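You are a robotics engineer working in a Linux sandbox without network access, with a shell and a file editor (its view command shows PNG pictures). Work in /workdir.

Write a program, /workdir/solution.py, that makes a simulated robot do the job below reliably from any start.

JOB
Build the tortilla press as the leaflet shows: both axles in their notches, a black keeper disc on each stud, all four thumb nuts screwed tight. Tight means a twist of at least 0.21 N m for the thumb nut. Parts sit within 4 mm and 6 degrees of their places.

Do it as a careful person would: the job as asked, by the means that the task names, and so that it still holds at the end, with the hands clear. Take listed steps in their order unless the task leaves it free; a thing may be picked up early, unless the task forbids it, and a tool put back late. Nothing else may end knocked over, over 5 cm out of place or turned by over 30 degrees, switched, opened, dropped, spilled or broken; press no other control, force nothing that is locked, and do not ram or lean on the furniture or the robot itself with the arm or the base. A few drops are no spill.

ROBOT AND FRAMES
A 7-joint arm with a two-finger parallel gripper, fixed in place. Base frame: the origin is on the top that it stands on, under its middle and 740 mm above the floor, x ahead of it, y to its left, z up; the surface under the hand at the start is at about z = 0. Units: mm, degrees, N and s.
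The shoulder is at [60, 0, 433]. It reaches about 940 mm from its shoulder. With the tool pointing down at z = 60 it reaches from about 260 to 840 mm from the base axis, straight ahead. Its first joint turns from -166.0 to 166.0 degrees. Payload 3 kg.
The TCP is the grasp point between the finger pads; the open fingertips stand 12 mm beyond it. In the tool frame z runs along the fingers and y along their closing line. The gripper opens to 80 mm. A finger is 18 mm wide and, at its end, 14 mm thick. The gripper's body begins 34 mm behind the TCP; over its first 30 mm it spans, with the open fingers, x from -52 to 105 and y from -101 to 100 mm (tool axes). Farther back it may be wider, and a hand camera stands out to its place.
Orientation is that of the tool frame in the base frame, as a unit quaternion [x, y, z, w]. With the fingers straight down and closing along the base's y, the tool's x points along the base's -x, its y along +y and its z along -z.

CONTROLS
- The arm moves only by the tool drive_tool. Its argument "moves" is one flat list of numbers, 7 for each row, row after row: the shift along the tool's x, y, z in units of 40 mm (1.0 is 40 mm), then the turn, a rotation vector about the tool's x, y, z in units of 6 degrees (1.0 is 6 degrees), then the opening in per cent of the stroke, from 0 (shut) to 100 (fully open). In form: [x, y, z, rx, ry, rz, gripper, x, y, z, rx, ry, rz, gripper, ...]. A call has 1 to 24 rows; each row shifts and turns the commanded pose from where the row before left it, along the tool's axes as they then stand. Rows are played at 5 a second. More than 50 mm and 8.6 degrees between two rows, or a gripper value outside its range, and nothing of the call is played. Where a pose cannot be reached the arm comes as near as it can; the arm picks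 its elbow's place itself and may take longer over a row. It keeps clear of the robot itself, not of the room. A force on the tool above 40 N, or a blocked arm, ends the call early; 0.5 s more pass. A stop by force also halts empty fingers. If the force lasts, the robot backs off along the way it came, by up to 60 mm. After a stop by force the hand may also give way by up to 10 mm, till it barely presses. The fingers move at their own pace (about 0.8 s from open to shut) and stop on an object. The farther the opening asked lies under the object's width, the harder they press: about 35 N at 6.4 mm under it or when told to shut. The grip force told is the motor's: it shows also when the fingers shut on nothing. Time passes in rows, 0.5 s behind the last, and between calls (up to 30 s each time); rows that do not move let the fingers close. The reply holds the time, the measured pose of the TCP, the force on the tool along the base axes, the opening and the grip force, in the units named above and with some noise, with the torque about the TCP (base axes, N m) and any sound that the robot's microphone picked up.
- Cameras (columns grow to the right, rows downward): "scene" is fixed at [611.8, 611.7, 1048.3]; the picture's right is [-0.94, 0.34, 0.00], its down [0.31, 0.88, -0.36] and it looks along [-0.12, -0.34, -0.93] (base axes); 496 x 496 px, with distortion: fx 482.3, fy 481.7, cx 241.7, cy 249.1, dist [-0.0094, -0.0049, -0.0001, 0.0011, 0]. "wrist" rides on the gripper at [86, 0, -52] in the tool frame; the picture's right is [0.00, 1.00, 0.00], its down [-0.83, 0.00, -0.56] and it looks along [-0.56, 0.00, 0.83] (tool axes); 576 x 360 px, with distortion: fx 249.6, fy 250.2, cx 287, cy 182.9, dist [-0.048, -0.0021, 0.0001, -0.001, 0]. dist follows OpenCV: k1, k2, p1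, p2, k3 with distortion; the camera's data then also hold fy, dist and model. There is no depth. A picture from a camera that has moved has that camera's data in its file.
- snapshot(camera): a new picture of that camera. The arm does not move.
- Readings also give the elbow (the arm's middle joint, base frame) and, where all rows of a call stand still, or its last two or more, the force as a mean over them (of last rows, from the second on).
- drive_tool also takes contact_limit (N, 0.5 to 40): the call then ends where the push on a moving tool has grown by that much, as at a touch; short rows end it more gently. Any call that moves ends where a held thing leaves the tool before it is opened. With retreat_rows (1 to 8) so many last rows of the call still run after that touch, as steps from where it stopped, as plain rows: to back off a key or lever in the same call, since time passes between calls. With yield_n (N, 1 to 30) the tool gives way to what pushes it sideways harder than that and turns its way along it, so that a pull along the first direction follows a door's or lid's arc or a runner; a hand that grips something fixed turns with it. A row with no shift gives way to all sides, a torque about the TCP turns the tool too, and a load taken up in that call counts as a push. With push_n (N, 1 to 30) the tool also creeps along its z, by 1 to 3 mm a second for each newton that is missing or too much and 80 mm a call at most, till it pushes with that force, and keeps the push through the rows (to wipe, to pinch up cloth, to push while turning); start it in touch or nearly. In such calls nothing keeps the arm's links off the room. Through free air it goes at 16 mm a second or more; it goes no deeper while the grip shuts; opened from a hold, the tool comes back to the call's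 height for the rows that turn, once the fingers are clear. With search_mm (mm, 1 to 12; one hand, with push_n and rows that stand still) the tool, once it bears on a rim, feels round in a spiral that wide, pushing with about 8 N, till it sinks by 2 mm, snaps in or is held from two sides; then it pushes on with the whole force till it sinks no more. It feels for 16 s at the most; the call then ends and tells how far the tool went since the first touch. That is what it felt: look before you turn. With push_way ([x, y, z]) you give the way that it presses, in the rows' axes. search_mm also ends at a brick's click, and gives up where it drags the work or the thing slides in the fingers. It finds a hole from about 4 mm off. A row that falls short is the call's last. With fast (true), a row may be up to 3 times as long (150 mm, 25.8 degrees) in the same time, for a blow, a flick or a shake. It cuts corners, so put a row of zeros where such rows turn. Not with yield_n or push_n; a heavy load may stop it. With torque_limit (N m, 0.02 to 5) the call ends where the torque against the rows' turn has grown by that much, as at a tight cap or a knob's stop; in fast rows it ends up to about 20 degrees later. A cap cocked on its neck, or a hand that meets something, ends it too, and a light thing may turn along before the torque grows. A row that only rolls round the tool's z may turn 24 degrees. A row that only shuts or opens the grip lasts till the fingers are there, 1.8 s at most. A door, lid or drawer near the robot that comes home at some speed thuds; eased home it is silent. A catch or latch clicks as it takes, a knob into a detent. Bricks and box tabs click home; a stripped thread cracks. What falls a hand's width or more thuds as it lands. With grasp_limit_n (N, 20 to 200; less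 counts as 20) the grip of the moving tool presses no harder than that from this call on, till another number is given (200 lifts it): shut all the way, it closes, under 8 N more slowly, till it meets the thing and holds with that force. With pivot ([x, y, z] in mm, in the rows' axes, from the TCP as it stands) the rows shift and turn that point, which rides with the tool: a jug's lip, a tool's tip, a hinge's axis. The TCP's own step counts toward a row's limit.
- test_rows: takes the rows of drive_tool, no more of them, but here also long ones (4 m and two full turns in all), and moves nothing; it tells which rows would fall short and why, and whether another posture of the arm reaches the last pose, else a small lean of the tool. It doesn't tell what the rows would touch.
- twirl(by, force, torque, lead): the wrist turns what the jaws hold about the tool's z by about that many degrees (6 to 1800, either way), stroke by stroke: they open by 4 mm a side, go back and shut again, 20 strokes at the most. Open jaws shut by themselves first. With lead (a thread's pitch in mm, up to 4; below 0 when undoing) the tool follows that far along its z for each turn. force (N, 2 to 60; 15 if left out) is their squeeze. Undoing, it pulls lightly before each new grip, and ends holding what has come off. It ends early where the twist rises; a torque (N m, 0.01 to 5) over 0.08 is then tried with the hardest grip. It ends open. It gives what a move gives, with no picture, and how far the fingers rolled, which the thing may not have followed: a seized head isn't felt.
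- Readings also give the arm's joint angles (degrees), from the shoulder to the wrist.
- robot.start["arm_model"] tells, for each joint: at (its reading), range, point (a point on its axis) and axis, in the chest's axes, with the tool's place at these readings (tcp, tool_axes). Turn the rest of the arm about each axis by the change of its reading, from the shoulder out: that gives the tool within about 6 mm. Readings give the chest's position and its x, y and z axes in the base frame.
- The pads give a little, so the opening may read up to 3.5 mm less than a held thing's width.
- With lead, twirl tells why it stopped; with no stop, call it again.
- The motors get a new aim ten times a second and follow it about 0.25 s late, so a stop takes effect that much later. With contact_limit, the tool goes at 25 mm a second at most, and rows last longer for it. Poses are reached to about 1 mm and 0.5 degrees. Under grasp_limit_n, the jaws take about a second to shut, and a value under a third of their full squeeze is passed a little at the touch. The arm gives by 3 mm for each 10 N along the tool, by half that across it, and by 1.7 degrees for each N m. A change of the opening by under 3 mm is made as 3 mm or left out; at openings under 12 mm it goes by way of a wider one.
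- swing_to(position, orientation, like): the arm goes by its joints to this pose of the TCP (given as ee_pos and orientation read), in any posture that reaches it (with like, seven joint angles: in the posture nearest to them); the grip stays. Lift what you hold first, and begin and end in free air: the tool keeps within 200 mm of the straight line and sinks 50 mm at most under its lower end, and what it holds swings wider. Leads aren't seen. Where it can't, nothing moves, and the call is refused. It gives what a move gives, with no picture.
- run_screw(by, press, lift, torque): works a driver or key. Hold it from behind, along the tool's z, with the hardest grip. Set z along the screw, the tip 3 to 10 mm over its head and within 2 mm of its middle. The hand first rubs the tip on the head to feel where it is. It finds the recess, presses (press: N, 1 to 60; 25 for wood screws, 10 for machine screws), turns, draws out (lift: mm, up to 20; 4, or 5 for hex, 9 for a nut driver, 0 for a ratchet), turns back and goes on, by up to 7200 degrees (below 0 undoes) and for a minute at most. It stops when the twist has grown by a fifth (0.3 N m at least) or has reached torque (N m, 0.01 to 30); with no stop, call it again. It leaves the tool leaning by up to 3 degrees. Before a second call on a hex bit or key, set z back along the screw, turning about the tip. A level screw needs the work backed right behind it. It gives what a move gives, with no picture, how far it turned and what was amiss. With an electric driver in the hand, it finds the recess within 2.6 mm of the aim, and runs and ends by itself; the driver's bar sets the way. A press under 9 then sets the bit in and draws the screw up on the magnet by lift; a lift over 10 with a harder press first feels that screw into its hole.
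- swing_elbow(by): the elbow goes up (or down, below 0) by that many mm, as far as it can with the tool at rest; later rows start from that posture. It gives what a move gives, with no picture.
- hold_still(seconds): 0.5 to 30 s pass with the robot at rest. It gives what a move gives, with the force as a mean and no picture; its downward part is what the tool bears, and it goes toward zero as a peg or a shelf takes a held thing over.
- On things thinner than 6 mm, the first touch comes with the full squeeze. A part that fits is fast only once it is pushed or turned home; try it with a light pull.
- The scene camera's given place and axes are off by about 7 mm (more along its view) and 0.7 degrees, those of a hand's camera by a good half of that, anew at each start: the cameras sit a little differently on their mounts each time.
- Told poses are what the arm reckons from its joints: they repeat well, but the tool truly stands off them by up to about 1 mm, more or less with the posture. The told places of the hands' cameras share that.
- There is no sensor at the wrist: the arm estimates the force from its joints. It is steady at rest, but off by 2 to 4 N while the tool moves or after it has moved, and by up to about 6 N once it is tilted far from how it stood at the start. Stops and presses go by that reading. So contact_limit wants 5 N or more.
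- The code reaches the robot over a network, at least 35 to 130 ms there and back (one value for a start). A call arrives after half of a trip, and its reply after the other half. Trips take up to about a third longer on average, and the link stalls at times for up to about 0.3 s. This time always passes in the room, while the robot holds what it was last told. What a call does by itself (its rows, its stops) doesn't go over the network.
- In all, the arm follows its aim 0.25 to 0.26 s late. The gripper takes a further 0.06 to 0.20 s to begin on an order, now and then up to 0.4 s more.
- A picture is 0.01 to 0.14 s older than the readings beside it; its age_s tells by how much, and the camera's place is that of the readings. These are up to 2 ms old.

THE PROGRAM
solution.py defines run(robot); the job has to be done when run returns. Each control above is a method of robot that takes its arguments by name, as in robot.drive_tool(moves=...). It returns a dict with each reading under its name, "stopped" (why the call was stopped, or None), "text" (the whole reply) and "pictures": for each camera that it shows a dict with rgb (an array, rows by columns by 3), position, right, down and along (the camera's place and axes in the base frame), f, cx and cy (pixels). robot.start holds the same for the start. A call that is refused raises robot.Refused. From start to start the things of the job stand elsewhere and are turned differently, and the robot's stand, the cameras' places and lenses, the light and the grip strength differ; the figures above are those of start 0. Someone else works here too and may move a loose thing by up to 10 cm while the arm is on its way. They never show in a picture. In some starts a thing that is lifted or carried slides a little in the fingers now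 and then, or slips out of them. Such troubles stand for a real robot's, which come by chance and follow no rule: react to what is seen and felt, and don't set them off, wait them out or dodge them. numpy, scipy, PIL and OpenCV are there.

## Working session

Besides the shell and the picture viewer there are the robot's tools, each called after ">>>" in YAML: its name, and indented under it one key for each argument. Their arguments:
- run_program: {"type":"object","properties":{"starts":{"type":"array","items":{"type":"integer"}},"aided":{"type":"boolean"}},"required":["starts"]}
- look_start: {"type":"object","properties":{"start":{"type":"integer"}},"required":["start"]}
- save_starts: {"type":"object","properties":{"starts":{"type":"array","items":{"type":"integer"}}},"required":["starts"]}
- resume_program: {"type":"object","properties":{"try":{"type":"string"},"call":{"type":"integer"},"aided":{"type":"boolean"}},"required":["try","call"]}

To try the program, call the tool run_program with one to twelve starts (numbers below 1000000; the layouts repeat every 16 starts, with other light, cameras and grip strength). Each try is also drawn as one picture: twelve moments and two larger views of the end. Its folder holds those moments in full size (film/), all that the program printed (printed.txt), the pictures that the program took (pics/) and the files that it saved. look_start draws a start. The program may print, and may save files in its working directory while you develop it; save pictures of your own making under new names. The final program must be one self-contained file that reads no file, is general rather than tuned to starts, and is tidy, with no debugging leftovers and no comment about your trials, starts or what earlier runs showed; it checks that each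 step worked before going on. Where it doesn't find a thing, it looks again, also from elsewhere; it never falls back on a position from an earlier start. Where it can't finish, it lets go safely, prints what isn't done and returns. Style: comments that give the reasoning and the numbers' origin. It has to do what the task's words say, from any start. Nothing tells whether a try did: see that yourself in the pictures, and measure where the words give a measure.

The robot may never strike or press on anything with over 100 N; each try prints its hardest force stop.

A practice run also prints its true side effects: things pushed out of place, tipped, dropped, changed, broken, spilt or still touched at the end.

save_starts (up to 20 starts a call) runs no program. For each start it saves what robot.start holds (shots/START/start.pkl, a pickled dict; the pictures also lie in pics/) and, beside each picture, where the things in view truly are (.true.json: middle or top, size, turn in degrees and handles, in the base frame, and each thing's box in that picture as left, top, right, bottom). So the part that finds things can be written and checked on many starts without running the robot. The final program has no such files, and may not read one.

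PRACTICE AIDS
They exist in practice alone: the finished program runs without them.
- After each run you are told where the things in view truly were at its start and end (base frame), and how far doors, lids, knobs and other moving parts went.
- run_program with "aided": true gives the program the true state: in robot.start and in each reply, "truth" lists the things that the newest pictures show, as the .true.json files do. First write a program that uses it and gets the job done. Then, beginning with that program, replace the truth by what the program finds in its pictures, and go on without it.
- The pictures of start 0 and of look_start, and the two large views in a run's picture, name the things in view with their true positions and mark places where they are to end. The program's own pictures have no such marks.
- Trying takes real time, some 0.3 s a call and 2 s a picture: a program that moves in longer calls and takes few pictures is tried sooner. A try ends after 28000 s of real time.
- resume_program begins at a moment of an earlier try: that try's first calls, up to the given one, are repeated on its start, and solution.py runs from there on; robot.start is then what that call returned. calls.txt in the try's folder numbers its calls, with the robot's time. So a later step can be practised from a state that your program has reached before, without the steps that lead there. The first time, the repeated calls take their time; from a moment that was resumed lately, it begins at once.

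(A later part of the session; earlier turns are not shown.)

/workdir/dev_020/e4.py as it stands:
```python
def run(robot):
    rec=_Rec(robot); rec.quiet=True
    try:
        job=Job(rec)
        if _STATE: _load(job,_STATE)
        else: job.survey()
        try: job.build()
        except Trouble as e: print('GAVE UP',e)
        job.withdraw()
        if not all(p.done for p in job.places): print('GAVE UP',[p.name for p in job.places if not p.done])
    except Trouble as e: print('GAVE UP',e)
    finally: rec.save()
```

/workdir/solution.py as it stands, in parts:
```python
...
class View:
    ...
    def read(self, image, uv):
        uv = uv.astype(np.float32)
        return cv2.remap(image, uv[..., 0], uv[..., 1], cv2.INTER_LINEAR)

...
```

```bash
cd /workdir/dev; cat p4_job.py
```

```text
# -------------------------------------------------------------------------------------- the job

PARTS = {"plate": 1, "yoke": 1, "lever": 1, "post": 2, "disc": 4, "nut": 4}
WIDTH = {"yoke": 36., "plate": 26., "post": 32., "lever": 25., "disc": 40., "nut": 30.}
KEY_POINTS = {"yoke": [(0, -66, 0), (0, 66, 0)], "plate": [(-86, -53, 22), (-86, 53, 22)],
              "post": [(0, 7, 0), (0, 7, 64)], "lever": [(96, -31, 11), (96, 31, 11)],
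              "disc": [(0, 0, 0)], "nut": [(0, 0, 0)]}
PITCH = 1.25   # of an M8 thread
SNUG = .25     # N m: over the 0.21 asked for, and within what even a weak grip passes on
CLUTCH = 36.   # N: with this squeeze the pads slip on a nut at about 0.4 N m
AWKWARD = 30.  # the cost of a grasp from which on a detour is worth its while
HOOK_GAP = 38  # the bar takes up 32 mm between fingers slanted by 25 degrees
SLIDING = np.array([1, 0, 1, 0, 1, 0])   # the tool's axes along and about which a part can slip on flat pads
SURE = .55     # a true fit scores 0.7 and more, clutter under 0.45


class Place:
    """Where a part belongs, in the base's frame, and how far above that it first meets anything."""

    def __init__(self, kind, name, x, y, z, entry, yaws=(0,)):
        self.kind, self.name, self.entry = kind, name, entry
        self.seated = 9 if kind == "nut" else 1.5   # a nut slides on only as far as the stud's plain tip
        self.poses = [flat(x, y, z, yaw) for yaw in yaws]
        # For a fit: a round part is bound to its stud, which makes its height tell from one picture.
        self.spread = np.array([.5, .5, 5, 2, 2, 1] if SHAPES[kind].drum else [3.] * 6)
        self.thing, self.rise = None, 0.   # the part that was put there, and how far above its seat
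        self.sits = self.done = False

    def holds(self, seen):
        """Whether a part, as seen, is well within the 4 mm and 6 degrees that are allowed."""
        off = untwist(inv(self.thing.pose) @ seen.pose)
        return norm(off[:3]) < (1.8 if self.kind == "nut" else 3.2) and norm(off[3:]) < 5


def places():
    """The leaflet's steps 2 to 7. The posts' notches face each other; the lever lies on the bar."""
    studs = [(stud, f"{'tall' if stud in TALL_STUDS else 'short'} stud {i % 2 + 1}", z)
             for i, (stud, z) in enumerate(zip(SHORT_STUDS + TALL_STUDS, (62, 62, 96, 96)))]
    round_ = range(0, 360, 15)
    return ([Place("yoke", "hinge yoke", -104, 0, BASE_TOP, 47, (0, 180)),
             Place("plate", "top plate", -18, 0, BASE_TOP, 14),
             Place("post", "lever post 1", 104, -37, 32, 85, (180,)),
             Place("post", "lever post 2", 104, 37, 32, 85),
             Place("lever", "press lever", 8, 0, 80, 16)]
            + [Place("disc", f"keeper disc on {name}", *stud, z, STUD_TOP[stud] - z, round_)
               for stud, name, z in studs]
            + [Place("nut", f"thumb nut on {name}", *stud, z + 9, STUD_TOP[stud] - z - 9, round_)
               for stud, name, z in studs])


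class Grasp:
    """A way to hold a part. `pose` is the tool's in the part's frame once the pads lie flat on it.

    The tool may tip about the closing line, which keeps them flat. For reach or room it may also
    come slanted across that line or swivelled round its own z: the pads then square the part up.
    """

    def __init__(self, spot, tip, slant, swivel, tip_cost):
        x, y, z, tips, yaw, self.width, cost = spot
        lowest = (FINGERTIP * np.cos(np.radians(tip)) + 9 * np.sin(np.radians(abs(tip)))
                  + (self.width / 2 + 14) * np.sin(np.radians(abs(slant))))
        self.pose = flat(x, y, max(z, tips + lowest), yaw) @ DOWN @ twist([0, 0, 0, 0, tip, 0])
        self.coming, self.slant = self.pose @ twist([0, 0, 0, slant, 0, swivel]), abs(slant)
        askew = np.radians(np.hypot(slant, swivel))
        self.span = (self.width + 19 * np.sin(askew)) / np.cos(askew)   # between pads some 19 mm across
        self.cost = cost + abs(tip) * tip_cost + abs(slant) / 2 + abs(swivel) / 2


def grasps(kind):
    # A spot is x, y, the TCP's height, the fingertips' least height, the tool's yaw, width, cost.
    slants = swivels = (0,)
    if kind == "yoke":      # on a block, across it or along it; the bridge between them is too low
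        spots = [(0, y, 18, 1.2, yaw, 36, abs(y) / 20) for y in (-66, -44, 44, 66, -74, 74) for yaw in (90, -90)]
        spots += [(0, y, 18, 10, yaw, 52.6, 6) for y in (-57.5, 57.5) for yaw in (0, 180)]
        slants = range(-20, 21, 10)
    elif kind == "plate":   # on the bar, near the centre of mass
        spots = [(8, y, 34.5, 21.5, yaw, 26, abs(y) / 2.5) for y in (-24, -12, 0, 12, 24) for yaw in (90, -90)]
        slants = range(-25, 26, 5)
    elif kind == "post":    # high up, so that the stud comes through below the hand's body
        spots = [(0, 2, 57, 0, yaw, 32, 0) for yaw in (90, -90)] + [(0, 0, 57, 0, yaw, 46, 3) for yaw in (0, 180)]
        slants, swivels = range(-20, 21, 5), range(-30, 31, 10)
    elif kind == "lever":   # with one end under the camera, which tells where it is in the fingers
        spots = [(x, 0, 14, 1.2, yaw, 25, cost) for x, yaw, cost in ((30, 180, 0), (-30, 0, 5), (-50, 0, 8))]
    else:                   # as deep as may be, or shallow enough to stay over a tray's rim
        depths = {"disc": ((1.2, 0), (3.5, 8), (5.7, 20)), "nut": ((2.5, 0), (6, 3), (10, 15))}[kind]
        spots = [(0, 0, 0, tips, yaw, WIDTH[kind], cost) for yaw in range(0, 360, 15) for tips, cost in depths]
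    return [Grasp(*way, .5 if SHAPES[kind].drum else .25)
            for way in itertools.product(spots, range(-40, 41, 10), slants, swivels)
            if way[0][5] < 40 or np.hypot(*way[2:]) < 6]   # held the long way, a part would stay wedged askew


class Rescue:
    """A grasp from any side, for a part that has toppled: the pads lie flat on it from the start."""

    def __init__(self, pose, width, cost):
        self.pose = self.coming = pose
        self.width, self.span, self.slant, self.cost = width, width, 0, cost


def rescues(kind):
    # A spot is x, y, z, the tool's yaw, width, cost.
    if kind == "post":
        spots = [(0, y, z, yaw, 32, abs(y) / 4) for y in (0, -9, 9) for z in (10, 21, 32, 43, 54) for yaw in (90, -90)]
        spots += [(0, 0, z, yaw, 46, 1) for z in (10, 21, 32, 43, 54) for yaw in (0, 180)]
    elif kind == "yoke":
        spots = [(0, y, z, yaw, 52.6, 0) for y in (-57.5, 57.5) for z in (18, 24) for yaw in (0, 180)]
    elif SHAPES[kind].drum:
        spots = [(0, 0, SHAPES[kind].drum[1] / 2, yaw, WIDTH[kind], 0) for yaw in range(0, 360, 15)]
    else:
        return []
    part = Thing(kind, flat(z=500))   # high over the table, so that only the part itself is in the way
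    found = [Rescue(flat(x, y, z, yaw) @ DOWN @ twist([0, 0, 0, 0, tip, 0]), width, 10 + cost)
             for x, y, z, yaw, width, cost in spots for tip in range(-175, 180, 10)]
    return [grasp for grasp in found if body_at(round(grasp.width + 8)).clearance(part.pose @ grasp.pose, [part]) > 2]


def hooks():
    """The fingers astride the plate's bar, slanted, and so deep that the lower one just meets the plate."""
    fingers = box_edges(hand_boxes(HOOK_GAP)[[0, 2]])
    for y, yaw, tip, slant in itertools.product((-24, -12, 0, 12, 24), (90, -90), range(-40, 41, 10), range(-30, 31, 5)):
        tool = flat(8, y, 33, yaw) @ DOWN @ twist([0, 0, 0, 0, tip, 0]) @ twist([0, 0, 0, slant, 0, 0])
        back = (apply(tool, fingers)[:, 2].min() - 19.5) / tool[2, 2]
        yield Rescue(tool @ flat(z=-back), HOOK_GAP - 10, abs(y) / 2.5 + abs(tip) / 4 + abs(slant) / 2)


@functools.lru_cache(None)
def ways_to_hold(kind, fallen):
    """The best first."""
    return sorted(grasps(kind) + (rescues(kind) if fallen else []), key=lambda grasp: grasp.cost)


class Plan:
    def __init__(self, cost, thing, grasp, opening):
        self.cost, self.thing, self.grasp, self.opening = cost, thing, grasp, opening

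    def tool(self):
        return self.thing.pose @ self.grasp.coming


def crowding(clearance):
    """The cost of coming near things: none from 14 mm on."""
    return max(0., 14 - clearance) ** 2 / 10


def awry(pose):
    """The cost of setting a part down on an edge; far more on a side, which only leads to another try."""
    return tilt_of(pose) / (4 if pose[2, 2] > .5 else 1)


class Job:
    def __init__(self, robot):
        self.robot, self.arm = robot, Arm(robot)
        self.stand = Thing("stand", np.eye(4))
        self.base = self.leaflet = None
        self.trays, self.loose = [], []
        self.failed = []   # poses of the tool at which a grasp went wrong
        self.places = places()
        self.random = np.random.default_rng(0)

    # ---- what is known

    def built(self):
        return [place.thing for place in self.places if place.thing]

    def things(self, but=None):
        known = [self.stand, self.base, self.leaflet] + self.trays + self.loose + self.built()
        return [thing for thing in known if thing and thing is not but]

    def missing(self, kind):
        return PARTS[kind] - sum(thing.kind == kind for thing in self.loose + self.built() + [self.arm.held] if thing)

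    def move_base(self, pose):
        for thing in self.built():
            thing.pose = pose @ inv(self.base.pose) @ thing.pose
        self.base.pose = pose

    def bench(self):
        """The corners of the stretch of table that is known to be there: what the trays and the base stand on."""
        corners = np.vstack([thing.corners().reshape(-1, 3) for thing in self.trays + [self.base]])
        return cv2.convexHull(corners[:, :2].astype(np.float32))[:, 0]

    def floor(self, points, things=()):
        """The height of the table or the tray, or of these things, under each point."""
        heights = np.zeros(len(points))
        for tray in self.trays:
            heights[(abs(apply(inv(tray.pose), points)[:, :2]) < [150, 160]).all(1)] = TRAY_FLOOR
        for thing in things:
            local = apply(inv(thing.pose), points)[:, :2]
            for low, high in thing.shape.boxes:
                if (high - low)[:2].min() > 20:   # nothing comes to rest on a stud or an axle
                    under = ((local > low[:2]) & (local < high[:2])).all(1)
                    heights[under] = np.maximum(heights[under], thing.position[2] + high[2])
        return heights

    def refit(self, thing, views):
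        """Fit a loose part as lying flat, or as tipped (on a tray's rim) where that is clearly better."""
        others, reaches = self.things(thing), (9, 6, 4, 3, 2, 1.5)
        if thing.witnesses:   # one picture does not tell all of a free pose, but the score is the new pictures' alone
            fit(thing, thing.witnesses + views, FREE, others, reaches[1:])
            return fit(thing, views, np.full(6, .2), others, (2, 1.5))
        level = Thing(thing.kind, flat(*thing.position[:2], self.floor(thing.position[None], [self.base] + self.built())[0], yaw_of(thing.pose)))
        fit(level, views, LYING, others, reaches)
        fit(thing, views, ASKEW, others, reaches)
        foot = apply(thing.pose, box_edges(thing.shape.boxes))
        propped = tilt_of(thing.pose) > 5 and min(other.distance(foot).min() for other in others) < 2
        sunk = (self.floor(foot) - foot[:, 2]).max() > 3
        if sunk or thing.score < level.score + (.03 if propped else .25):
            thing.pose, thing.score = level.pose, level.score

    def plausible(self, thing, views):
        """A candidate has to be within reach, seen sharply enough, and must not stand in something known."""
        if thing.kind == "lever" and not np.any([view.sees(apply(thing.pose, thing.shape.face * 1.2)) for view in views], 0).all():
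            return False   # it takes both ends to tell which has the axle
        middle = apply(thing.pose, thing.shape.boxes.mean(1))
        grain = min(view.grain(thing.position) for view in views)
        return (thing.score > SURE and 150 < polar(thing.position)[0] < 1000 and grain < (2.6 if thing.shape.drum else 6)
                and all(other.distance(middle).min() > 3 for other in self.things() if other.kind != "tray"))

    def discover(self, views, low, high):
        """Search a patch of the table for the parts that are not accounted for."""
        survey = Survey(views, low, high, self.things())
        for kind in PARTS:
            for thing in survey.find(kind, self.missing(kind) + 4) if self.missing(kind) > 0 else ():
                near = survey.best_views(thing)
                if thing.score > SURE - .2 and near and self.floor(thing.position[None], [self.base])[0] <= TRAY_FLOOR:
                    self.refit(thing, near)
                    if self.missing(kind) > 0 and self.plausible(thing, near):
                        self.loose.append(thing)
                        survey.others.append(thing)
                        survey.layers.clear()

    def hunt(self, views, centre):
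        """The same round a place where a part fell: it may lean on something, or have toppled."""
        for kind in PARTS:
            if self.missing(kind) > 0:
                others, props = self.things(), [self.base] + self.built() + self.loose
                hunt = Hunt(views, centre, others, lambda points: self.floor(points, props))
                found = [thing for thing in hunt.find(kind, self.random) if self.plausible(thing, views)]
                print('  hunt', kind, centre.round().tolist(), [(apply(t.pose, middle_of(t.shape)).round().tolist(), t.pose[2, :3].round(2).tolist(), round(t.score, 2), round(t.shown)) for t in found[:3]])  #D
                if found:
                    thing = found[0]
                    self.loose.append(thing)
                    if thing.pose[2, 2] < np.cos(np.radians(6)):
                        thing.witnesses = views
                    else:
                        self.refit(thing, views)

    def observe(self, view, centre):
        """Bring the loose parts round a place up to date: someone may have moved them."""
        for thing in list(self.loose):
            top = apply(thing.pose, thing.shape.point[thing.shape.search])
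            others = self.things(thing)
            if view.sees(top, others).mean() > .6 and view.grain(top).min() < 1.3:
                self.refit(thing, [view])
                if thing.score < SURE:
                    self.loose.remove(thing)
        self.discover([view], centre[:2] - 200, centre[:2] + 200)

    # ---- looking round

    def view_from(self, target, z, roll, tip=0):
        """A wrist picture of the target, from the TCP height z, with the tool at this roll."""
        tool = tool_at(*polar(target), z, roll) @ twist([0, 0, 0, 0, tip, 0])
        ray = tool[:3, :3] @ CAMERA[:3, :3] @ [0, -.15, 1]  # a little above the picture's middle: no fingers
        eye = apply(tool, CAMERA[:3, 3])
        tool[:2, 3] += (target - eye - ray * (target[2] - eye[2]) / ray[2])[:2]
        tool, body = self.arm.within_reach(tool), self.arm.body()
        while tool[2, 3] < SAFE_Z and not (body.clearance(tool, self.things()) > 20
                                           and self.arm.reaches(tool, self.things())):
            tool = self.arm.within_reach(raised(tool, 25))
        self.arm.travel(tool, self.things())
        return self.arm.look()

    def views_round(self, spot):
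        """Three pictures of a place from well apart. Near the robot the camera has to look inward."""
        rolls = (100, 185, -100) if polar(spot)[0] < 330 else (0, 110, -100 if polar(spot)[0] > 650 else 185)
        return [self.view_from(spot * [1, 1, 0], 210, roll) for roll in rolls]

    def search(self, around):
        """Look for the parts that are not accounted for, outward from some places.

        The hand keeps to the known stretch of table: a wall may stand anywhere beyond it.
        """
        bench = self.bench()
        spots = [apply(self.base.pose, np.array([x, y, 0.])) for x, y in itertools.product(range(-800, 801, 160), repeat=2)]
        spots = [spot for spot in spots if cv2.pointPolygonTest(bench, spot[:2].tolist(), True) > -130
                 and 180 < polar(spot)[0] < 950
                 and all(thing.distance(spot[None] + [0, 0, 70])[0] > 0 for thing in (self.stand, self.leaflet))]
        spots.sort(key=lambda spot: norm(spot - around, axis=1).min())
        # From a second side, what was hidden or glaring shows. Near the robot the camera has to look inward.
        views = []
        for spot, side in [(spot, side) for group in (around, spots) for side in (0, 1) for spot in group]:
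            if not any(self.missing(kind) for kind in PARTS):
                return
            views.append(self.view_from(spot, 200, 100 if side else 180 if polar(spot)[0] < 330 else 0))
            self.observe(views[-1], spot)
            if side and self.arm.drops:   # what fell may have rolled away, or knocked something over
                self.hunt(sorted((view for view in views if view.sees(spot[None])[0]), key=lambda view: view.grain(spot))[:3], spot)
            print('  searched', spot.round().tolist(), side, {k: self.missing(k) for k in PARTS if self.missing(k)})  #D

    def scene_view(self):
        return View(self.robot.snapshot(camera="scene")["pictures"]["scene"])

    def find_base(self):
        """The scene camera says where to look; the wrist camera has to confirm it."""
        scene = self.scene_view()
        middle = scene.eye - scene.pose[:3, 2] * scene.eye[2] / scene.pose[2, 2]
        survey = Survey([scene], middle[:2] - 600, middle[:2] + 600, [self.stand])
        spots = [thing.position for thing in survey.find("base", 6, 0., (8, 5, 3, 2, 1.5))[:2]]
        spots += [middle] + [middle + 250 * heading(a) for a in range(0, 360, 90)]
        for spot in spots:
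            view = self.view_from(spot, SAFE_Z, 0)
            found = Survey([view], spot[:2] - 300, spot[:2] + 300, [self.stand]).find("base", 3, 0., (6, 4, 3, 2, 1.5))
            if found and found[0].score > SURE:
                self.base = found[0]
                return view
        raise Trouble("the press base was not found")

    def find_leaflet(self, views):
        """Any long edge is a candidate, so many are tried, and the best has to fit very well."""
        centre = self.base.position
        for angle in range(0, 450, 90):
            found = Survey(views, centre[:2] - 600, centre[:2] + 600, self.things()).find("leaflet", 40, 0., (8, 5, 3, 2, 1.5))
            if found and found[0].score > .8:
                self.leaflet = found[0]
                return
            views = views[:4] + [self.view_from(centre + 250 * heading(angle), SAFE_Z, roll) for roll in (0, 150)]
        raise Trouble("the leaflet was not found, so the arm can't be kept clear of it")

    def calibrate(self, views):
        """Fit the base and the camera's mount together. The table is at z = 0 to about 1 mm."""
        self.base.pose = flat(*self.base.position[:2], 0, yaw_of(self.base.pose))
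        self.arm.mount = fit(self.base, views, np.array([20, 20, .2, .02, .02, 20]), (),
                             (6, 5, 4, 3, 2, 1.5, 1.5), mount=self.arm.mount)

    def survey(self):
        arm = self.arm
        arm.fingers(80)
        arm.line(arm.within_reach(raised(arm.pose, max(0, SAFE_Z - arm.pose[2, 3]))))
        view = self.find_base()
        centre = self.base.position.copy()
        views = [view] + [self.view_from(centre, SAFE_Z, roll) for roll in (90, 180, -90)]
        self.calibrate(views)
        self.find_leaflet(views)
        # Nearer and tipped views tell the mount's shift from its turn.
        views += [self.view_from(centre + [0, 0, BASE_TOP], 190, roll, tip)
                  for roll, tip in ((-90, 0), (0, 20), (90, -15), (180, 10))]
        self.calibrate(views)
        around = Survey(views, centre[:2] - 600, centre[:2] + 600, self.things())
        for tray in around.find("tray", 5, 0., (6, 4, 3, 2, 1.5)):
            if tray.score > SURE and all(norm(tray.position - other.position) > 200 + 80 * (other.kind == "tray")
                                         for other in self.trays + [self.base]):
                self.trays.append(tray)
        for tray in sorted(self.trays, key=lambda tray: polar(tray.position)[0]):
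            near = [self.view_from(tray.position, 300, roll) for roll in (90, 0)]
            fit(tray, near, LEVEL, self.things(tray))
            views += near
        self.trays = [tray for tray in self.trays if tray.score > SURE]
        self.discover(views, self.bench().min(0) - 150, self.bench().max(0) + 150)
        self.search(np.array([thing.position * [1, 1, 0] for thing in self.trays + [self.base]]))
```

```bash
cd /workdir/dev; sed -n 1,290p p5_pick.py
```

```text
    # ---- choosing a grasp

    def goal_cost(self, goal, width, entry):
        """What speaks against letting go of a part with the tool at this pose; infinite if it can't be."""
        things = self.things()
        if not all(self.arm.reaches(T, things) for T in (goal, raised(goal, entry + 25))):
            return np.inf
        body = body_at(round(width + 6))
        tips = apply(goal, body.points[body.points[:, 2] > 0])
        clearance = body.clearance(goal, things) if (tips[:, 2] > self.floor(tips) - 2).all() else -1
        return np.inf if clearance < 0 else crowding(clearance) / 2 + abs(roll_of(goal) - 45) / 100

    def room_for(self, thing, grasp, opening):
        """The clearance with which the open fingers come down for this grasp."""
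        tool, others, body = thing.pose @ grasp.coming, self.things(thing), body_at(opening)
        tips = apply(tool, body.points[body.points[:, 2] > 0])
        sunk = (self.floor(tips) - tips[:, 2]).max() + .2
        if sunk > 0:
            return -sunk
        clearance = body.clearance(tool, others)
        return clearance if clearance < -2 else min(clearance, *(body.clearance(tool @ flat(z=-back), others) for back in (12, 30)))

    def pick_cost(self, thing, grasp):
        """The cost of this grasp as the part lies, and the opening to come with (or None)."""
        tool, others, best = thing.pose @ grasp.coming, self.things(thing), (np.inf, None)
        for play, cost in ((10, 0), (6, 4)) if tool[2, 2] < STEEP else ():
            clearance = self.room_for(thing, grasp, round(grasp.span + play))
            if clearance >= .5 and cost + crowding(clearance) < best[0]:
                best = cost + crowding(clearance), round(grasp.span + play)
            if not -2 < clearance < 8:   # a narrower opening would make no difference
                break
        if best[1] is None or not all(self.arm.reaches(T, others) for T in (tool, raised(tool, 25))):
            return np.inf, None
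        before = self.arm.within_reach(tool @ flat(z=-75))
        if not self.arm.reaches(before) or body_at(best[1]).clearance(before, others) < .5:
            return np.inf, None
        return best[0] + 15 * sum(norm(untwist(inv(failed) @ tool)) < 12 for failed in self.failed), best[1]

    def plan(self, thing, targets, entry=0, limit=np.inf):
        """The best way to take the thing to one of the target poses; None if all cost more than the limit."""
        best, goals = None, {}
        for grasp in ways_to_hold(thing.kind, bool(thing.witnesses)):
            if grasp.cost >= limit:
                break
            cost, opening = self.pick_cost(thing, grasp)
            cost += grasp.cost
            for target in targets:
                if cost + awry(target) >= limit:
                    break
                key = ((target @ grasp.pose).round(1) + 0.).tobytes()
                if key not in goals:
                    goals[key] = self.goal_cost(target @ grasp.pose, grasp.width, entry) + awry(target)
                if cost + goals[key] < limit:
                    limit = cost + goals[key]
                    best = Plan(limit, thing, grasp, opening)
        return best

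    def plan_for(self, things, place):
        """The best way to bring any of the things to the place, or None."""
        best, targets = None, [self.base.pose @ pose for pose in place.poses]
        for thing in things:
            best = self.plan(thing, targets, place.entry, best.cost if best else np.inf) or best
        return best

    def free_spots(self, thing):
        """Poses at which a part may be set aside: the roomiest on the stretch of table that is known.

        The hand can't always turn a toppled part fully upright. It may then be set on an edge, from
        which it settles on its foot, or on a side, to be turned further with a new grasp.
        """
        turns = FACES[:1]
        if thing.witnesses:
            leans = {"post": (15,), "yoke": (20, 35), "disc": (20, 40), "nut": (20, 35)}.get(thing.kind, ())
            turns = turns + [twist([0, 0, 0, 0, side * lean, 0]) for lean in leans for side in (-1, 1)]
            turns += [face for face in RESTS[thing.kind] if abs(face[2, 2]) < .5 and not thing.shape.drum]
        bench, others, cell = self.bench(), self.things(thing), 8.
        x, y = np.meshgrid(*map(np.arange, bench.min(0), bench.max(0), (cell, cell)))
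        spots = np.c_[x.ravel(), y.ravel(), np.zeros(x.size)]
        spots[:, 2] = self.floor(spots)
        gaps = np.array([other.distance(spots + [0, 0, 4]) for other in others]
                        + [[cv2.pointPolygonTest(bench, spot, True) for spot in spots[:, :2].tolist()]])
        # Low things need only leave room for the fingers, high ones for the hand's body as well.
        needs = np.array([50 * (other.corners()[..., 2].max() > 40) for other in others] + [0])
        gap, room = (a.min(0).reshape(x.shape).astype(np.float32) for a in (gaps, gaps - needs[:, None]))
        remote = np.maximum(abs(norm(spots[:, :2] - SHOULDER[:2], axis=1) - 500) - 170, 0)   # near a limit of reach
        poses = []
        for turn, yaw in itertools.product(turns, range(0, 360, 45)):
            turn = flat(yaw=yaw) @ turn @ pose_of(-middle_of(thing.shape))
            corners, foot = Thing(thing.kind, turn).corners().reshape(-1, 3), np.zeros((35, 35), np.uint8)
            cv2.fillConvexPoly(foot, cv2.convexHull((corners[:, :2] / cell + 17).round().astype(np.int32)), 1)
            least_gap, least_room = (cv2.erode(a, foot, borderType=cv2.BORDER_CONSTANT, borderValue=0).ravel() for a in (gap, room))
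            worth = np.where(least_gap > 8, np.minimum(least_room, 45) - remote / 2, -np.inf)
            for _ in range(3):
                if worth.max() > -np.inf:
                    spot = spots[worth.argmax()]
                    poses.append(flat(*spot) @ raised(turn, -corners[:, 2].min()))
                    worth[norm(spots - spot, axis=1) < 80] = -np.inf
        return poses

    # ---- taking a part

    def come_down(self, plan):
        """Look at the part from near by and bring the fingers down to it. Returns whether they got there."""
        arm, thing, grasp = self.arm, plan.thing, plan.grasp
        print('  plan %s cost %.1f open %d' % (thing.kind, plan.cost, plan.opening), untwist(grasp.pose @ inv(DOWN)).round().tolist(), untwist(inv(grasp.pose) @ grasp.coming)[3:].round().tolist(), 'tilt %.0f' % tilt_of(plan.tool()))  #D
        self.failed.append(plan.tool())   # until it has worked, so that a next try takes another grasp
        arm.opening = plan.opening
        arm.travel(arm.within_reach(plan.tool() @ flat(z=-75)), self.things())
        views = [arm.look()]
        moved = (Fell if thing.witnesses else Moved)(f"the {thing.kind} is not where it was", thing.position)
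        self.observe(views[0], thing.position)
        if thing not in self.loose or norm(thing.position - moved.where) > 8:
            raise moved
        if self.room_for(thing, grasp, plan.opening) < -1:   # the hand's model is that much on the safe side
            raise Trouble(f"from near by, the {thing.kind} calls for another grasp")
        depth = min(55, thing.corners()[..., 2].max() - plan.tool()[2, 3] + FINGERTIP + 8)
        arm.line(plan.tool() @ flat(z=-depth), 8, 1, contact_limit=12)
        views.append(arm.look())
        self.refit(thing, views)
        last = Thing(thing.kind, thing.pose)   # the earlier picture alone would vouch for a part that has gone since
        fit(last, views[1:], np.ones(6), self.things(thing), (2, 1.5))
        print('  take', thing.position.round(1).tolist(), round(yaw_of(thing.pose), 1), 'score %.2f last %.2f' % (thing.score, last.score), 'tilt %.1f' % tilt_of(thing.pose))  #D
        if last.score < .35:
            self.loose.remove(thing)
            arm.line(arm.pose @ flat(z=-30))
            raise moved
        arm.settle(plan.tool() @ flat(z=-depth), within=.7)
        arm.line(plan.tool(), 3, 1, contact_limit=8)
        return untwist(inv(plan.tool()) @ arm.pose)[2] > -2.5

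    def take(self, plan):
        arm, thing, grasp = self.arm, plan.thing, plan.grasp
        there = self.come_down(plan)
        if there:
            arm.fingers(0)
        print('  gap', arm.gap, arm.reply['gripper_force'], untwist(inv(plan.tool()) @ arm.pose).round(1).tolist())  #D
        if not there or not grasp.width - 4.5 < arm.gap < grasp.span + 2:
            arm.fingers(plan.opening)
            arm.line(plan.tool() @ flat(z=-55), 8)
            raise Trouble(f"the fingers did not get round the {thing.kind}")
        self.failed.pop()
        self.loose.remove(thing)
        arm.held, arm.squared = thing, inv(grasp.pose)
        arm.grip = inv(twist(untwist(inv(plan.tool()) @ arm.pose) * SLIDING)) @ arm.squared
        arm.line(raised(arm.pose, 25), 6, 1, contact_limit=25)

    def draw_near(self, plate):
        """Far out, the hand comes at the bar too slanted to pinch it; but it can hook it and draw the plate nearer."""
        arm, others, inward = self.arm, self.things(plate), -heading(polar(plate.position)[1])
        way = inward + plate.pose[:3, 0] * np.sign(plate.pose[:3, 0] @ inward) * [1, 1, 0]
        way, points, free = way / norm(way), apply(plate.pose, box_edges(plate.shape.boxes) + [0, 0, 1]), 0
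        while free < 70 and all(other.distance(points + (free + 2) * way).min() > 2 for other in others):
            free += 2
        if free < 15 or polar(plate.position)[0] < 700:
            return False
        plans = [Plan(hook.cost + self.pick_cost(plate, hook)[0], plate, hook, HOOK_GAP) for hook in hooks()]
        plan = min(plans, key=lambda plan: plan.cost)
        if plan.cost == np.inf:
            return False
        if self.come_down(plan):
            start = arm.pose
            arm.line(flat(*(free + 2) * way) @ start, 4, 1, contact_limit=15)
            plate.pose = flat(*((arm.pose - start)[:3, 3] @ way - 3) * way) @ plate.pose
            self.failed.pop()
        arm.line(flat(*-2 * way) @ arm.pose @ flat(z=-30), 8)
        return True

    def measure_grip(self, view):
        """Fit the held part. Flat pads leave it free only to slide on them and to turn about their axis."""
        arm, thing = self.arm, self.arm.held
        square, wedged = np.array([5, .5, 5, 1, 8, 1]), np.array([5, 2, 5, 5, 5, 5])
        near, wide = (4, 3, 2, 1.5, 1.5), (16, 12, 8, 6, 4, 3, 2, 1.5, 1.5)
        expected = twist(untwist(arm.grip @ inv(arm.squared)) * SLIDING) @ arm.squared
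        tries = [(expected, square, near), (arm.grip, square, near), (expected, square, wide)]
        tries += [(twist([x, 0, z, 0, turn, 0]) @ expected, square, wide) for turn in (0, 8, -8, 16, -16, 25, -25, 35, -35)
                  for x, z in ((0, 2), (0, 5), (6, 0), (-6, 0))]
        tries += [(twist([0, 0, 0, a, 0, b]) @ expected, wedged, wide) for a, b in itertools.product((0, 6, -6), repeat=2)]
        best = -np.inf
        for k, (grip, spread, reaches) in enumerate(tries):
            rival = Thing(thing.kind, arm.pose @ grip)
            fit(rival, [view], spread, (), reaches, frame=inv(grip))
            # A part turned far round can show much the same outline, so such a fit has to be far better.
            turned = norm(untwist(inv(arm.pose @ arm.grip) @ rival.pose)[3:])
            merit = rival.score - .012 * max(0, turned - 3) - .1 * (spread is wedged)
            if merit > best + .03:
                best, thing.pose, thing.score = merit, rival.pose, rival.score
            if k > 1 and best > .62:
                break
        print('  grip', untwist(inv(arm.pose) @ thing.pose @ inv(arm.grip)).round(1).tolist(), '%.2f' % thing.score, k, arm.gap)  #D
        if best < .42:
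            return False
        arm.grip = inv(arm.pose) @ thing.pose
        if thing.kind == "lever":   # its far end is hidden; the pads tell its heading better than its near end does
            arm.grip = twist(untwist(arm.grip @ inv(arm.squared)) * SLIDING) @ arm.squared
        return True

    # ---- setting it down

    def lower(self, goal, entry):
        """Go straight down till the part bears, slowly where it may meet something. Returns its height."""
        arm = self.arm
        height = arm.pose[2, 3] - goal[2, 3]
        start = raised(arm.pose, -height)
        heights = [height]
        while heights[-1] > -3:
            heights.append(heights[-1] - (3 if 9 < heights[-1] < entry - 5 else .8))
        arm.play([raised(start, h) for h in heights[1:]], contact_limit=6)
        print('  lowered', untwist(inv(goal) @ arm.pose).round(1).tolist(), 'h %.1f' % (arm.pose[2, 3] - goal[2, 3]), arm.reply['force'])  #D
        return arm.pose[2, 3] - goal[2, 3]

    def let_go(self):
        arm, thing = self.arm, self.arm.held
        thing.pose, arm.held = arm.pose @ arm.grip, None
        arm.fingers(min(80, arm.gap + 8))
        arm.line(arm.pose @ flat(z=-25), 8)
        return thing

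    def set_aside(self):
        """Put the held part down where there is most room; it is a loose part again."""
        arm = self.arm
        self.measure_grip(arm.look())
        spots = self.free_spots(arm.held)
        if not spots:
            raise Trouble(f"there is no room to put the {arm.held.kind} down")
        goal = min(spots, key=lambda spot: self.goal_cost(spot @ inv(arm.grip), arm.gap + 2, 0) + awry(spot)) @ inv(arm.grip)
        arm.travel(raised(goal, 40), self.things())
        if not arm.line(raised(goal, 8), 4, contact_limit=8):
            self.lower(goal, 0)
        thing = self.let_go()
        self.loose.append(thing)
        if thing.witnesses:   # see how it has settled
            views = self.views_round(thing.position)
            self.loose.remove(thing)
            self.hunt(views, thing.position)

    def press(self, but=None):
        """The base with what is built on it, as one thing."""
        press = Thing("base", self.base.pose)
        press.shape = base_shape()
        for thing in self.built():
            if thing is not but:
                press.shape.join(thing.shape, inv(self.base.pose) @ thing.pose)
        return press

    def measure_base(self, view, but=None):
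        """The arm is up to 1 mm off its told pose and the base may slide, so it is fitted anew from here."""
        hiding = [thing for thing in (self.arm.held, but) if thing]
        near, wide = self.press(but), self.press(but)
        fit(near, [view], np.array([2, 2, .7, .05, .05, 1]), hiding, (5, 3, 2, 1.5, 1.5))
        fit(wide, [view], np.array([10, 10, .7, .05, .05, 5]), hiding, (16, 12, 8, 5, 3, 2, 1.5, 1.5))
        if near.shown < 100:   # the plate in the fingers can hide all but a stud, too little to go by
            return True
        seen = wide if wide.score > near.score + .05 else near
        print('  base', untwist(inv(self.base.pose) @ seen.pose).round(1).tolist(), '%.2f %.2f' % (near.score, wide.score))  #D
        if seen.score > .4:
            self.move_base(seen.pose)
        return seen.score > .4

    def refind_base(self):
        """Look for the base from above, where a near look has not shown it."""
        centre = self.base.position
        for roll in (0, 100):
            view = self.view_from(centre, 280, roll)
            survey = Survey([view], centre[:2] - 160, centre[:2] + 160)
            rivals = [self.press() for _ in range(9)]
            for rival, (pose, yaw) in zip(rivals[1:], itertools.product(survey.guesses("base", 0., 4), (0, 180))):
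                rival.pose = pose @ flat(yaw=yaw)
            for rival in rivals:
                fit(rival, [view], LYING, [thing for thing in [self.arm.held] if thing], (8, 5, 3, 2, 1.5))
            seen = max(rivals, key=lambda rival: rival.score)
            print('  refound', untwist(inv(self.base.pose) @ seen.pose).round(1).tolist(), '%.2f' % seen.score)  #D
            if seen.score > .5:
                return self.move_base(seen.pose)
        raise Trouble("the press base is not to be seen")

    def aim(self, pose):
        return self.base.pose @ pose @ inv(self.arm.grip)

    def line_up(self, place):
        """Carry the held part to just over its place and line it up there. Returns its pose to be."""
        arm, thing = self.arm, self.arm.held
        self.measure_grip(arm.look())
        costs = [self.goal_cost(self.aim(pose), arm.gap + 2, place.entry) for pose in place.poses]
        if min(costs) == np.inf:
            raise Trouble(f"the {thing.kind} is held so that it can't be put in place")
        pose = place.poses[np.argmin(costs)]
        for attempt in range(2):
            arm.travel(raised(self.aim(pose), place.entry + 20), self.things())
            arm.play([arm.pose])
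```

```bash
cd /workdir/dev; sed -n 291,550p p5_pick.py; cat e4.py hook.py build.py dbg.py
```

```text
            view = arm.look()
            if not self.measure_grip(view):
                raise Trouble(f"it can't be seen how the {thing.kind} lies in the fingers")
            if self.measure_base(view) or attempt:
                break
            self.refind_base()
        points = np.array(KEY_POINTS[thing.kind], float)
        for _ in range(4):   # until a last look shows that the part has not slid on the way
            over, before = raised(self.aim(pose), place.entry + 3), apply(arm.grip, points)
            touched = arm.line(over, 4, 1, contact_limit=8) or arm.settle(over, before)
            if touched:
                arm.line(raised(arm.pose, 8), 4)
            self.measure_grip(arm.look())
            if not touched and abs(apply(arm.grip, points) - before).max() < .7:
                break
        return pose

    def rock(self, place, pose, direction, width):
        """Rock a part that sticks under a light push, about the place where its side force would vanish."""
        arm = self.arm
        axis = self.base.pose @ pose @ pose_of(np.mean(KEY_POINTS[place.kind], 0))
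        here = flat(*np.array(arm.reply["force"]) * [.2, .2, 0]) @ arm.pose   # the arm gives 0.15 mm/N sideways
        yaw = 2 if place.kind == "post" else .7
        way = [axis @ flat(*width * np.sin(6 * np.pi * t) * heading(direction + 90 * t), yaw * np.sin(2 * np.pi * t))
               @ inv(axis) @ here for t in np.arange(1, 25) / 24]
        arm.play(way, push_n=4, push_way=(-arm.pose[2, :3]).tolist())

    def insert(self, place):
        """Set the held part into its place and let go. Returns how far above its seat it stands."""
        arm = self.arm
        for _ in range(3):
            pose = self.line_up(place)
            _mark(self)  #D
            goal = self.aim(pose)
            height = self.lower(goal, place.entry)
            if height > place.entry - 1.5:   # on the stud's tip or a notch's edge
                arm.play([arm.pose], push_n=4, search_mm=3, push_way=(-arm.pose[2, :3]).tolist())
                print('  felt', str(arm.reply['stopped'])[:60], untwist(inv(goal) @ arm.pose).round(1).tolist())  #D
            for k, width in enumerate((1.5, 2, 2.5, None) if arm.held.shape.drum else (2.5, 2.5, 2.5, None)):
                height = arm.pose[2, 3] - goal[2, 3]
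                if height < place.seated:
                    place.thing = self.let_go()
                    place.thing.pose = self.base.pose @ (place.poses[0] if place.thing.shape.drum else pose)
                    return height
                if width is None or height > place.entry - 1.5:
                    break
                self.rock(place, pose, 70 * k - 45, width)
                print('  rocked', untwist(inv(goal) @ arm.pose).round(1).tolist(), arm.reply['force'])  #D
            arm.line(raised(arm.pose, place.entry + 15 - height), 4)
        raise Trouble(f"the {place.kind} would not go into its place")

    def inspect(self, place, rise=0.):
        """Look at a built part, from other sides too if need be. Returns it as seen, or None."""
        arm, best = self.arm, None
        arm.line(arm.within_reach(raised(arm.pose, 45)), 20, 1)
        for roll in (None, 0, 120):
            view = arm.look() if roll is None else self.view_from(place.thing.position, 220, roll)
            self.measure_base(view, place.thing)
            for dz in {0., rise, place.entry / 3, place.entry * 2 / 3}:
                seen = Thing(place.kind, raised(place.thing.pose, dz))
                fit(seen, [view], place.spread, self.things(place.thing), (6, 4, 3, 2, 1.5, 1.5))
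                if seen.score > (best.score if best else .45) and norm((seen.position - place.thing.position)[:2]) < 6:
                    best = seen
            print('  placed', best and untwist(inv(place.thing.pose) @ best.pose).round(1).tolist(), best and '%.2f' % best.score)  #D
            if best and (place.holds(best) or best.score > .7):
                break
        return best

    # ---- the nuts

    def over_nut(self, place, rise):
        """Bring the open fingers round a nut that stands this far above its seat."""
        arm = self.arm
        arm.opening = WIDTH["nut"] + 10
        roll = min((0, 40, -40, 80), key=lambda roll: round(self.goal_cost(
            tool_at(*polar(place.thing.position), place.thing.position[2] + 16, roll), 40, 20) / 20, 0))

        def tool():   # the fingertips stay 4 mm above the disc
            return tool_at(*polar(place.thing.position), place.thing.position[2] + rise + 4 + FINGERTIP, roll)

        for attempt in range(2):
            arm.travel(raised(tool(), 45), self.things())
            arm.play([arm.pose])
            if self.measure_base(arm.look(), place.thing if rise else None) or attempt:
                break
            self.refind_base()
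        arm.line(raised(tool(), 16), 8, 1)
        arm.settle(raised(tool(), 16))
        if arm.line(tool(), 2, 1, contact_limit=8):
            arm.line(raised(tool(), 30), 8)
            raise Trouble("the fingers did not get round the nut")
        arm.settle(tool())

    def run_down(self, place, rise):
        """Twirl a nut down its thread till the twist rises. Returns whether it did."""
        arm = self.arm
        self.over_nut(place, rise)
        wrist = arm.reply["joint angles"][6]
        for _ in range(4):   # a call makes about three turns, and the nut needs six or seven
            stopped = arm.note(self.robot.twirl(by=1800, lead=PITCH, torque=SNUG))
            arm.opening = arm.gap
            height = arm.pose[2, 3] - FINGERTIP - 4 - place.thing.position[2]
            print('  twirled h %.1f' % height, stopped, arm.reply.get('fingers rolled'), arm.reply.get('strokes'))  #D
            if stopped or height < -1.5:
                break
        arm.line(raised(arm.pose, 30), 8)
        back = wrist - arm.reply["joint angles"][6]   # twirling may leave the last joint next to its stop
        arm.play([arm.pose @ flat(yaw=turn) for turn in np.linspace(0, back, int(abs(back) / 20) + 2)[1:]])
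        return bool(stopped) and "twist" in stopped

    def tighten(self, place):
        """The arm tells torques only to 0.2 N m, so the pads serve as a slipping clutch instead."""
        arm = self.arm
        self.over_nut(place, 0)
        arm.fingers(0, grasp_limit_n=CLUTCH)
        if abs(arm.gap - WIDTH["nut"]) < 4:
            start = arm.pose
            stopped = arm.play([start @ flat(yaw=3 * k) for k in range(1, 16)], torque_limit=.6)
            print('  tighten', arm.gap, arm.reply['gripper_force'], arm.reply['ft_torque'][2], 'turned %.0f' % untwist(inv(start) @ arm.pose)[5], stopped)  #D
            place.done = True
        arm.fingers(WIDTH["nut"] + 10, grasp_limit_n=200)
        arm.line(raised(arm.pose, 30), 8)

    # ---- the order of things

    def make_room(self, thing):
        """Set aside a loose part that keeps the fingers off this one. Returns whether there was one."""
        for other in sorted(self.loose, key=lambda other: other.distance(thing.position[None])[0]):
            if other is not thing and other.distance(thing.position[None])[0] < 120:
                self.loose.remove(other)
                helps = self.plan(thing, self.free_spots(thing))
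                self.loose.append(other)
                plan = helps and self.plan(other, self.free_spots(other))
                if plan:
                    self.take(plan)
                    self.set_aside()
                    return True
        return False

    def fetch(self, place):
        """Take a part for this place into the fingers, by way of a better spot if it lies badly."""
        for _ in range(5):
            things = [thing for thing in self.loose if thing.kind == place.kind]
            if not things:
                raise Moved(f"there is no {place.kind} in sight", self.base.position)
            thing = max(things, key=lambda thing: len(thing.witnesses))   # one that has tipped over is seen to first
            plan = None if thing.witnesses else self.plan_for(things, place)
            if place.kind == "plate" and (not plan or plan.grasp.slant > 12) and not thing.witnesses and self.draw_near(thing):
                continue
            cost = plan.cost if plan else np.inf
            detour = cost > AWKWARD and self.plan(thing, self.free_spots(thing), limit=cost - 15)
            if detour:
                self.take(detour)
                self.set_aside()
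                continue
            plan = plan or self.plan_for(things, place)
            if plan:
                return self.take(plan)
            if not self.make_room(thing):
                self.loose.remove(thing)   # it may have been seen wrongly
                raise (Fell if thing.witnesses else Moved)(f"there is no room for the fingers at the {place.kind}", thing.position)
        raise Trouble(f"the {place.kind} could not be brought within good reach")

    def clear_round_press(self):
        """Discs and nuts that the built press would hem in are moved to a free spot beforehand."""
        later = copy.copy(self)
        later.loose, later.places = [thing for thing in self.loose if thing.shape.drum], places()
        for place in later.places[:5]:
            place.thing = Thing(place.kind, self.base.pose @ place.poses[0])
        for thing in later.loose:
            spots = self.free_spots(thing)
            plan = later.plan(thing, spots)
            cost = plan.cost if plan else np.inf
            plan = cost > AWKWARD and thing in self.loose and self.plan(thing, spots, limit=cost - 12)
            if plan:
                print('  early', thing.kind, thing.position.round().tolist(), '%.0f' % cost)  #D
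                self.take(plan)
                self.set_aside()

    def put(self, place):
        self.fetch(place)
        place.rise = self.insert(place)

    def check(self, place):
        """See that a part sits in its place, with a nut run down first; if not, it is a loose part again."""
        snug = place.kind != "nut" or self.run_down(place, place.rise)
        seen = self.inspect(place, place.rise)
        if seen and place.holds(seen) and snug:
            place.done = place.kind != "nut"
            place.sits = True
        elif seen and place.kind == "nut":
            place.rise = max(0., seen.position[2] - place.thing.position[2])
            raise Trouble("the nut is not down on its disc yet")
        else:
            where, place.thing = place.thing.position, None
            self.loose += [seen] if seen else []
            raise Fell(f"the {place.kind} does not sit in its place", where)

    def persist(self, action, finished, tries=10):
        """Repeat an action till it has worked, looking for parts that were moved or dropped in between."""
        lost = None
        for _ in range(tries):
            _mark(self)  #D
            if finished():
                return
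            try:
                if self.arm.held:
                    self.set_aside()
                    self.refind_base()   # the failed try may have pushed it
                if lost and any(self.missing(kind) for kind in PARTS):
                    self.arm.fingers(60)
                    if isinstance(lost, Fell):
                        self.hunt(self.views_round(lost.where), lost.where)
                    self.search(lost.where[None] * [1, 1, 0])
                lost = None
                action()
            except (Trouble, self.robot.Refused) as trouble:
                print("   ", trouble)
                lost = trouble if isinstance(trouble, Moved) else lost

    def review(self):
        """A last look at the whole press from two sides; a part that is seen out of place is not done."""
        views = []
        for roll in (0, 120):
            views.append(self.view_from(self.base.position + [0, 0, 60], 230, roll))
            self.measure_base(views[-1])
        for place in self.places:
            seen = Thing(place.kind, place.thing.pose)
            fit(seen, views, place.spread, self.things(place.thing), (6, 4, 3, 2, 1.5, 1.5))
            print('  review', place.kind, untwist(inv(place.thing.pose) @ seen.pose).round(1).tolist(), '%.2f' % seen.score)  #D
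            place.done &= seen.score < SURE or place.holds(seen)

    def build(self):
        cleared = [1] if self.built() else []  #D
        self.persist(lambda: cleared.append(self.clear_round_press()), lambda: cleared, 4)
        for place in self.places:
            print(place.name)
            self.persist(lambda: self.check(place) if place.thing else self.put(place), lambda: place.sits, 16)
            if not place.sits:
                raise Trouble(f"the {place.name} could not be put in place")
        for place in self.places:
            self.persist(lambda: self.tighten(place), lambda: place.done, 4)
        self.review()

    def withdraw(self):
        """Put down whatever is held, if need be just where it is, and take the hand clear."""
        arm = self.arm
        self.persist(lambda: None, lambda: not arm.held, 3)
        if arm.held:
            arm.line(raised(arm.pose, -arm.pose[2, 3]), 4, contact_limit=6)
            self.let_go()
        arm.line(arm.within_reach(raised(arm.pose, 40)), 8, contact_limit=15)
        arm.travel(arm.within_reach(raised(arm.pose, max(0, 280 - arm.pose[2, 3]))), self.things())
def run(robot):
    rec=_Rec(robot); rec.quiet=True
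    try:
        job=Job(rec)
        def work():
            if _STATE: _load(job,_STATE)
            else: job.survey()
            job.build()
        for step in (work,job.withdraw):
            try: step()
            except (Trouble,robot.Refused) as e: print('GAVE UP',e)
        if not all(p.done for p in job.places): print('GAVE UP',len([p.name for p in job.places if not p.done]),[p.name for p in job.places if not p.done][0])
    finally: rec.save()
import pickle as _pk, time as _tm
class _Rec:
    def __init__(s,robot): s._r=robot; s.start=dict(robot.start,**_MODEL); _fill(s,robot); s.Refused=robot.Refused; s.log=[('start',{},robot.start)]; s.n=_N0; s.states={}
    def __getattr__(s,name):
        f=getattr(s._r,name)
        def g(**k):
            try: r=f(**k)
            except s.Refused as e:
                s.log.append((name,k,e.args)); raise
            s.n+=1; q=dict(r)
            if q.get('pictures'): q['pictures']={c:dict(p,rgb=cv2.imencode('.png',p['rgb'])[1]) for c,p in q['pictures'].items()}
            s.log.append((name,k,q))
            if r.get('stopped') and not s.__dict__.get('quiet'): print(f'   [{s.n}] {name} stopped:',r['stopped'][:90])
            return r
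        return g
    def save(s): _pk.dump(s.log,open('log.pkl','wb')); _pk.dump((s.states,s.start['arm_model'],s.start['chest position']),open('states.pkl','wb'))
np.set_printoptions(suppress=True,precision=1,linewidth=160)
def _dump(job):
    f=lambda t: None if t is None else (t.kind,t.pose.tolist(),t.score)
    a=job.arm
    return dict(base=f(job.base),leaflet=f(job.leaflet),trays=[f(t) for t in job.trays],loose=[f(t) for t in job.loose],built=[f(p.thing) for p in job.places],
        mount=a.mount.tolist(),bias=np.median(a.biases,0).tolist(),opening=a.opening,held=f(a.held),grip=None if a.grip is None else a.grip.tolist(),squared=None if a.squared is None else a.squared.tolist(),drops=a.drops,flags=[(float(p.rise),bool(p.sits),bool(p.done)) for p in job.places])
def _load(job,d):
    f=lambda t: None if t is None else Thing(t[0],np.array(t[1]),t[2])
    job.base,job.leaflet,job.trays,job.loose=f(d['base']),f(d['leaflet']),[f(t) for t in d['trays']],[f(t) for t in d['loose']]
    for p,t in zip(job.places,d['built']): p.thing=f(t)
    a=job.arm; a.biases=[np.array(d.get('bias',[-.7,0,0]))]*9; a.note(a.reply); a.mount=np.array(d['mount']); a.opening=d['opening']; a.held=f(d['held']); a.grip=None if d['grip'] is None else np.array(d['grip'])
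    a.squared=np.array(d['squared']) if d.get('squared') else a.grip; a.drops=d.get('drops',0)
    for p,f in zip(job.places,d.get('flags',[])): p.rise,p.sits,p.done=f
def _mark(job):
    r=job.robot; r.states[r.n]=_dump(job); print(f'[{r.n}]',end=' ')

def _fill(s,robot):
    if _STATE:
        if 'ee_pos' not in s.start: s.start.update(robot.hold_still(seconds=.5))
        if not s.start.get('pictures',{}).get('wrist'): s.start['pictures']=robot.snapshot(camera='wrist')['pictures']
import builtins as _bi
_SEEN=set()
_DBG=open('debug.txt','w',buffering=1) if '_STATE' in globals() else None
def print(*a,**k):
    if _DBG is None: return _bi.print(*a,**k)
    _bi.print(*a,**k,file=_DBG)
    if a and str(a[0]) in ('   ','GAVE UP') and str(a) not in _SEEN and len(_SEEN)<8: _SEEN.add(str(a)); _bi.print(' '.join(map(str,a))[:110])
import sys,glob,pickle
src=''.join(open(f).read() for f in sorted(glob.glob('/workdir/dev/p[0-9]_*.py')))
st,n0,model=None,0,{}
if len(sys.argv)>2:
    states,am,cp=pickle.load(open(f'/workdir/runs/{sys.argv[2]}/states.pkl','rb')); n0=int(sys.argv[3]); st=states[n0]; model={'arm_model':am,'chest position':cp}
src+=f'\n_STATE={st!r}\n_N0={n0}\n_MODEL={model!r}\n'.replace('np.float64','float')+open('/workdir/dev/hook.py').read()+open('/workdir/dev/'+sys.argv[1]).read()
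open('/workdir/solution.py','w').write(src)
from lay import *
from replay import Replay
from lay import _load
class Run:
    def __init__(s,name):
        s.name=name; s.R=Replay(name); s.states,am,cp=pickle.load(open(f'/workdir/runs/{name}/states.pkl','rb'))
        s.mount=np.array(s.states[max(s.states)]['mount']); s.V={v.n:v for v in s.R.views(s.mount)}
        s.start=dict(s.R.start,arm_model=am); s.start['chest position']=cp
    def job(s,n,after=False):
        k=min([m for m in s.states if m>=n] or [max(s.states)]) if after else max(m for m in s.states if m<=n)
        r=R(); r.start=s.start; job=Job(r); _load(job,s.states[k]); return job
    def calls(s,a,b):
        for i in range(a,b):
            n,k,r=s.R.log[i]
            if n=='snapshot': print(i,'look'); continue
            print(i,n,len(k.get('moves',[]))//7,{x:y for x,y in k.items() if x not in('moves','push_way','like','orientation','position')},r['ee_pos'],r['finger_gap'],r['force'],(r['stopped'] or '')[:70])
```

```bash
cd /workdir/dev; python build.py e4.py; python -c "import ast;ast.parse(open('/workdir/solution.py').read())"
```

```text
(no output)
```

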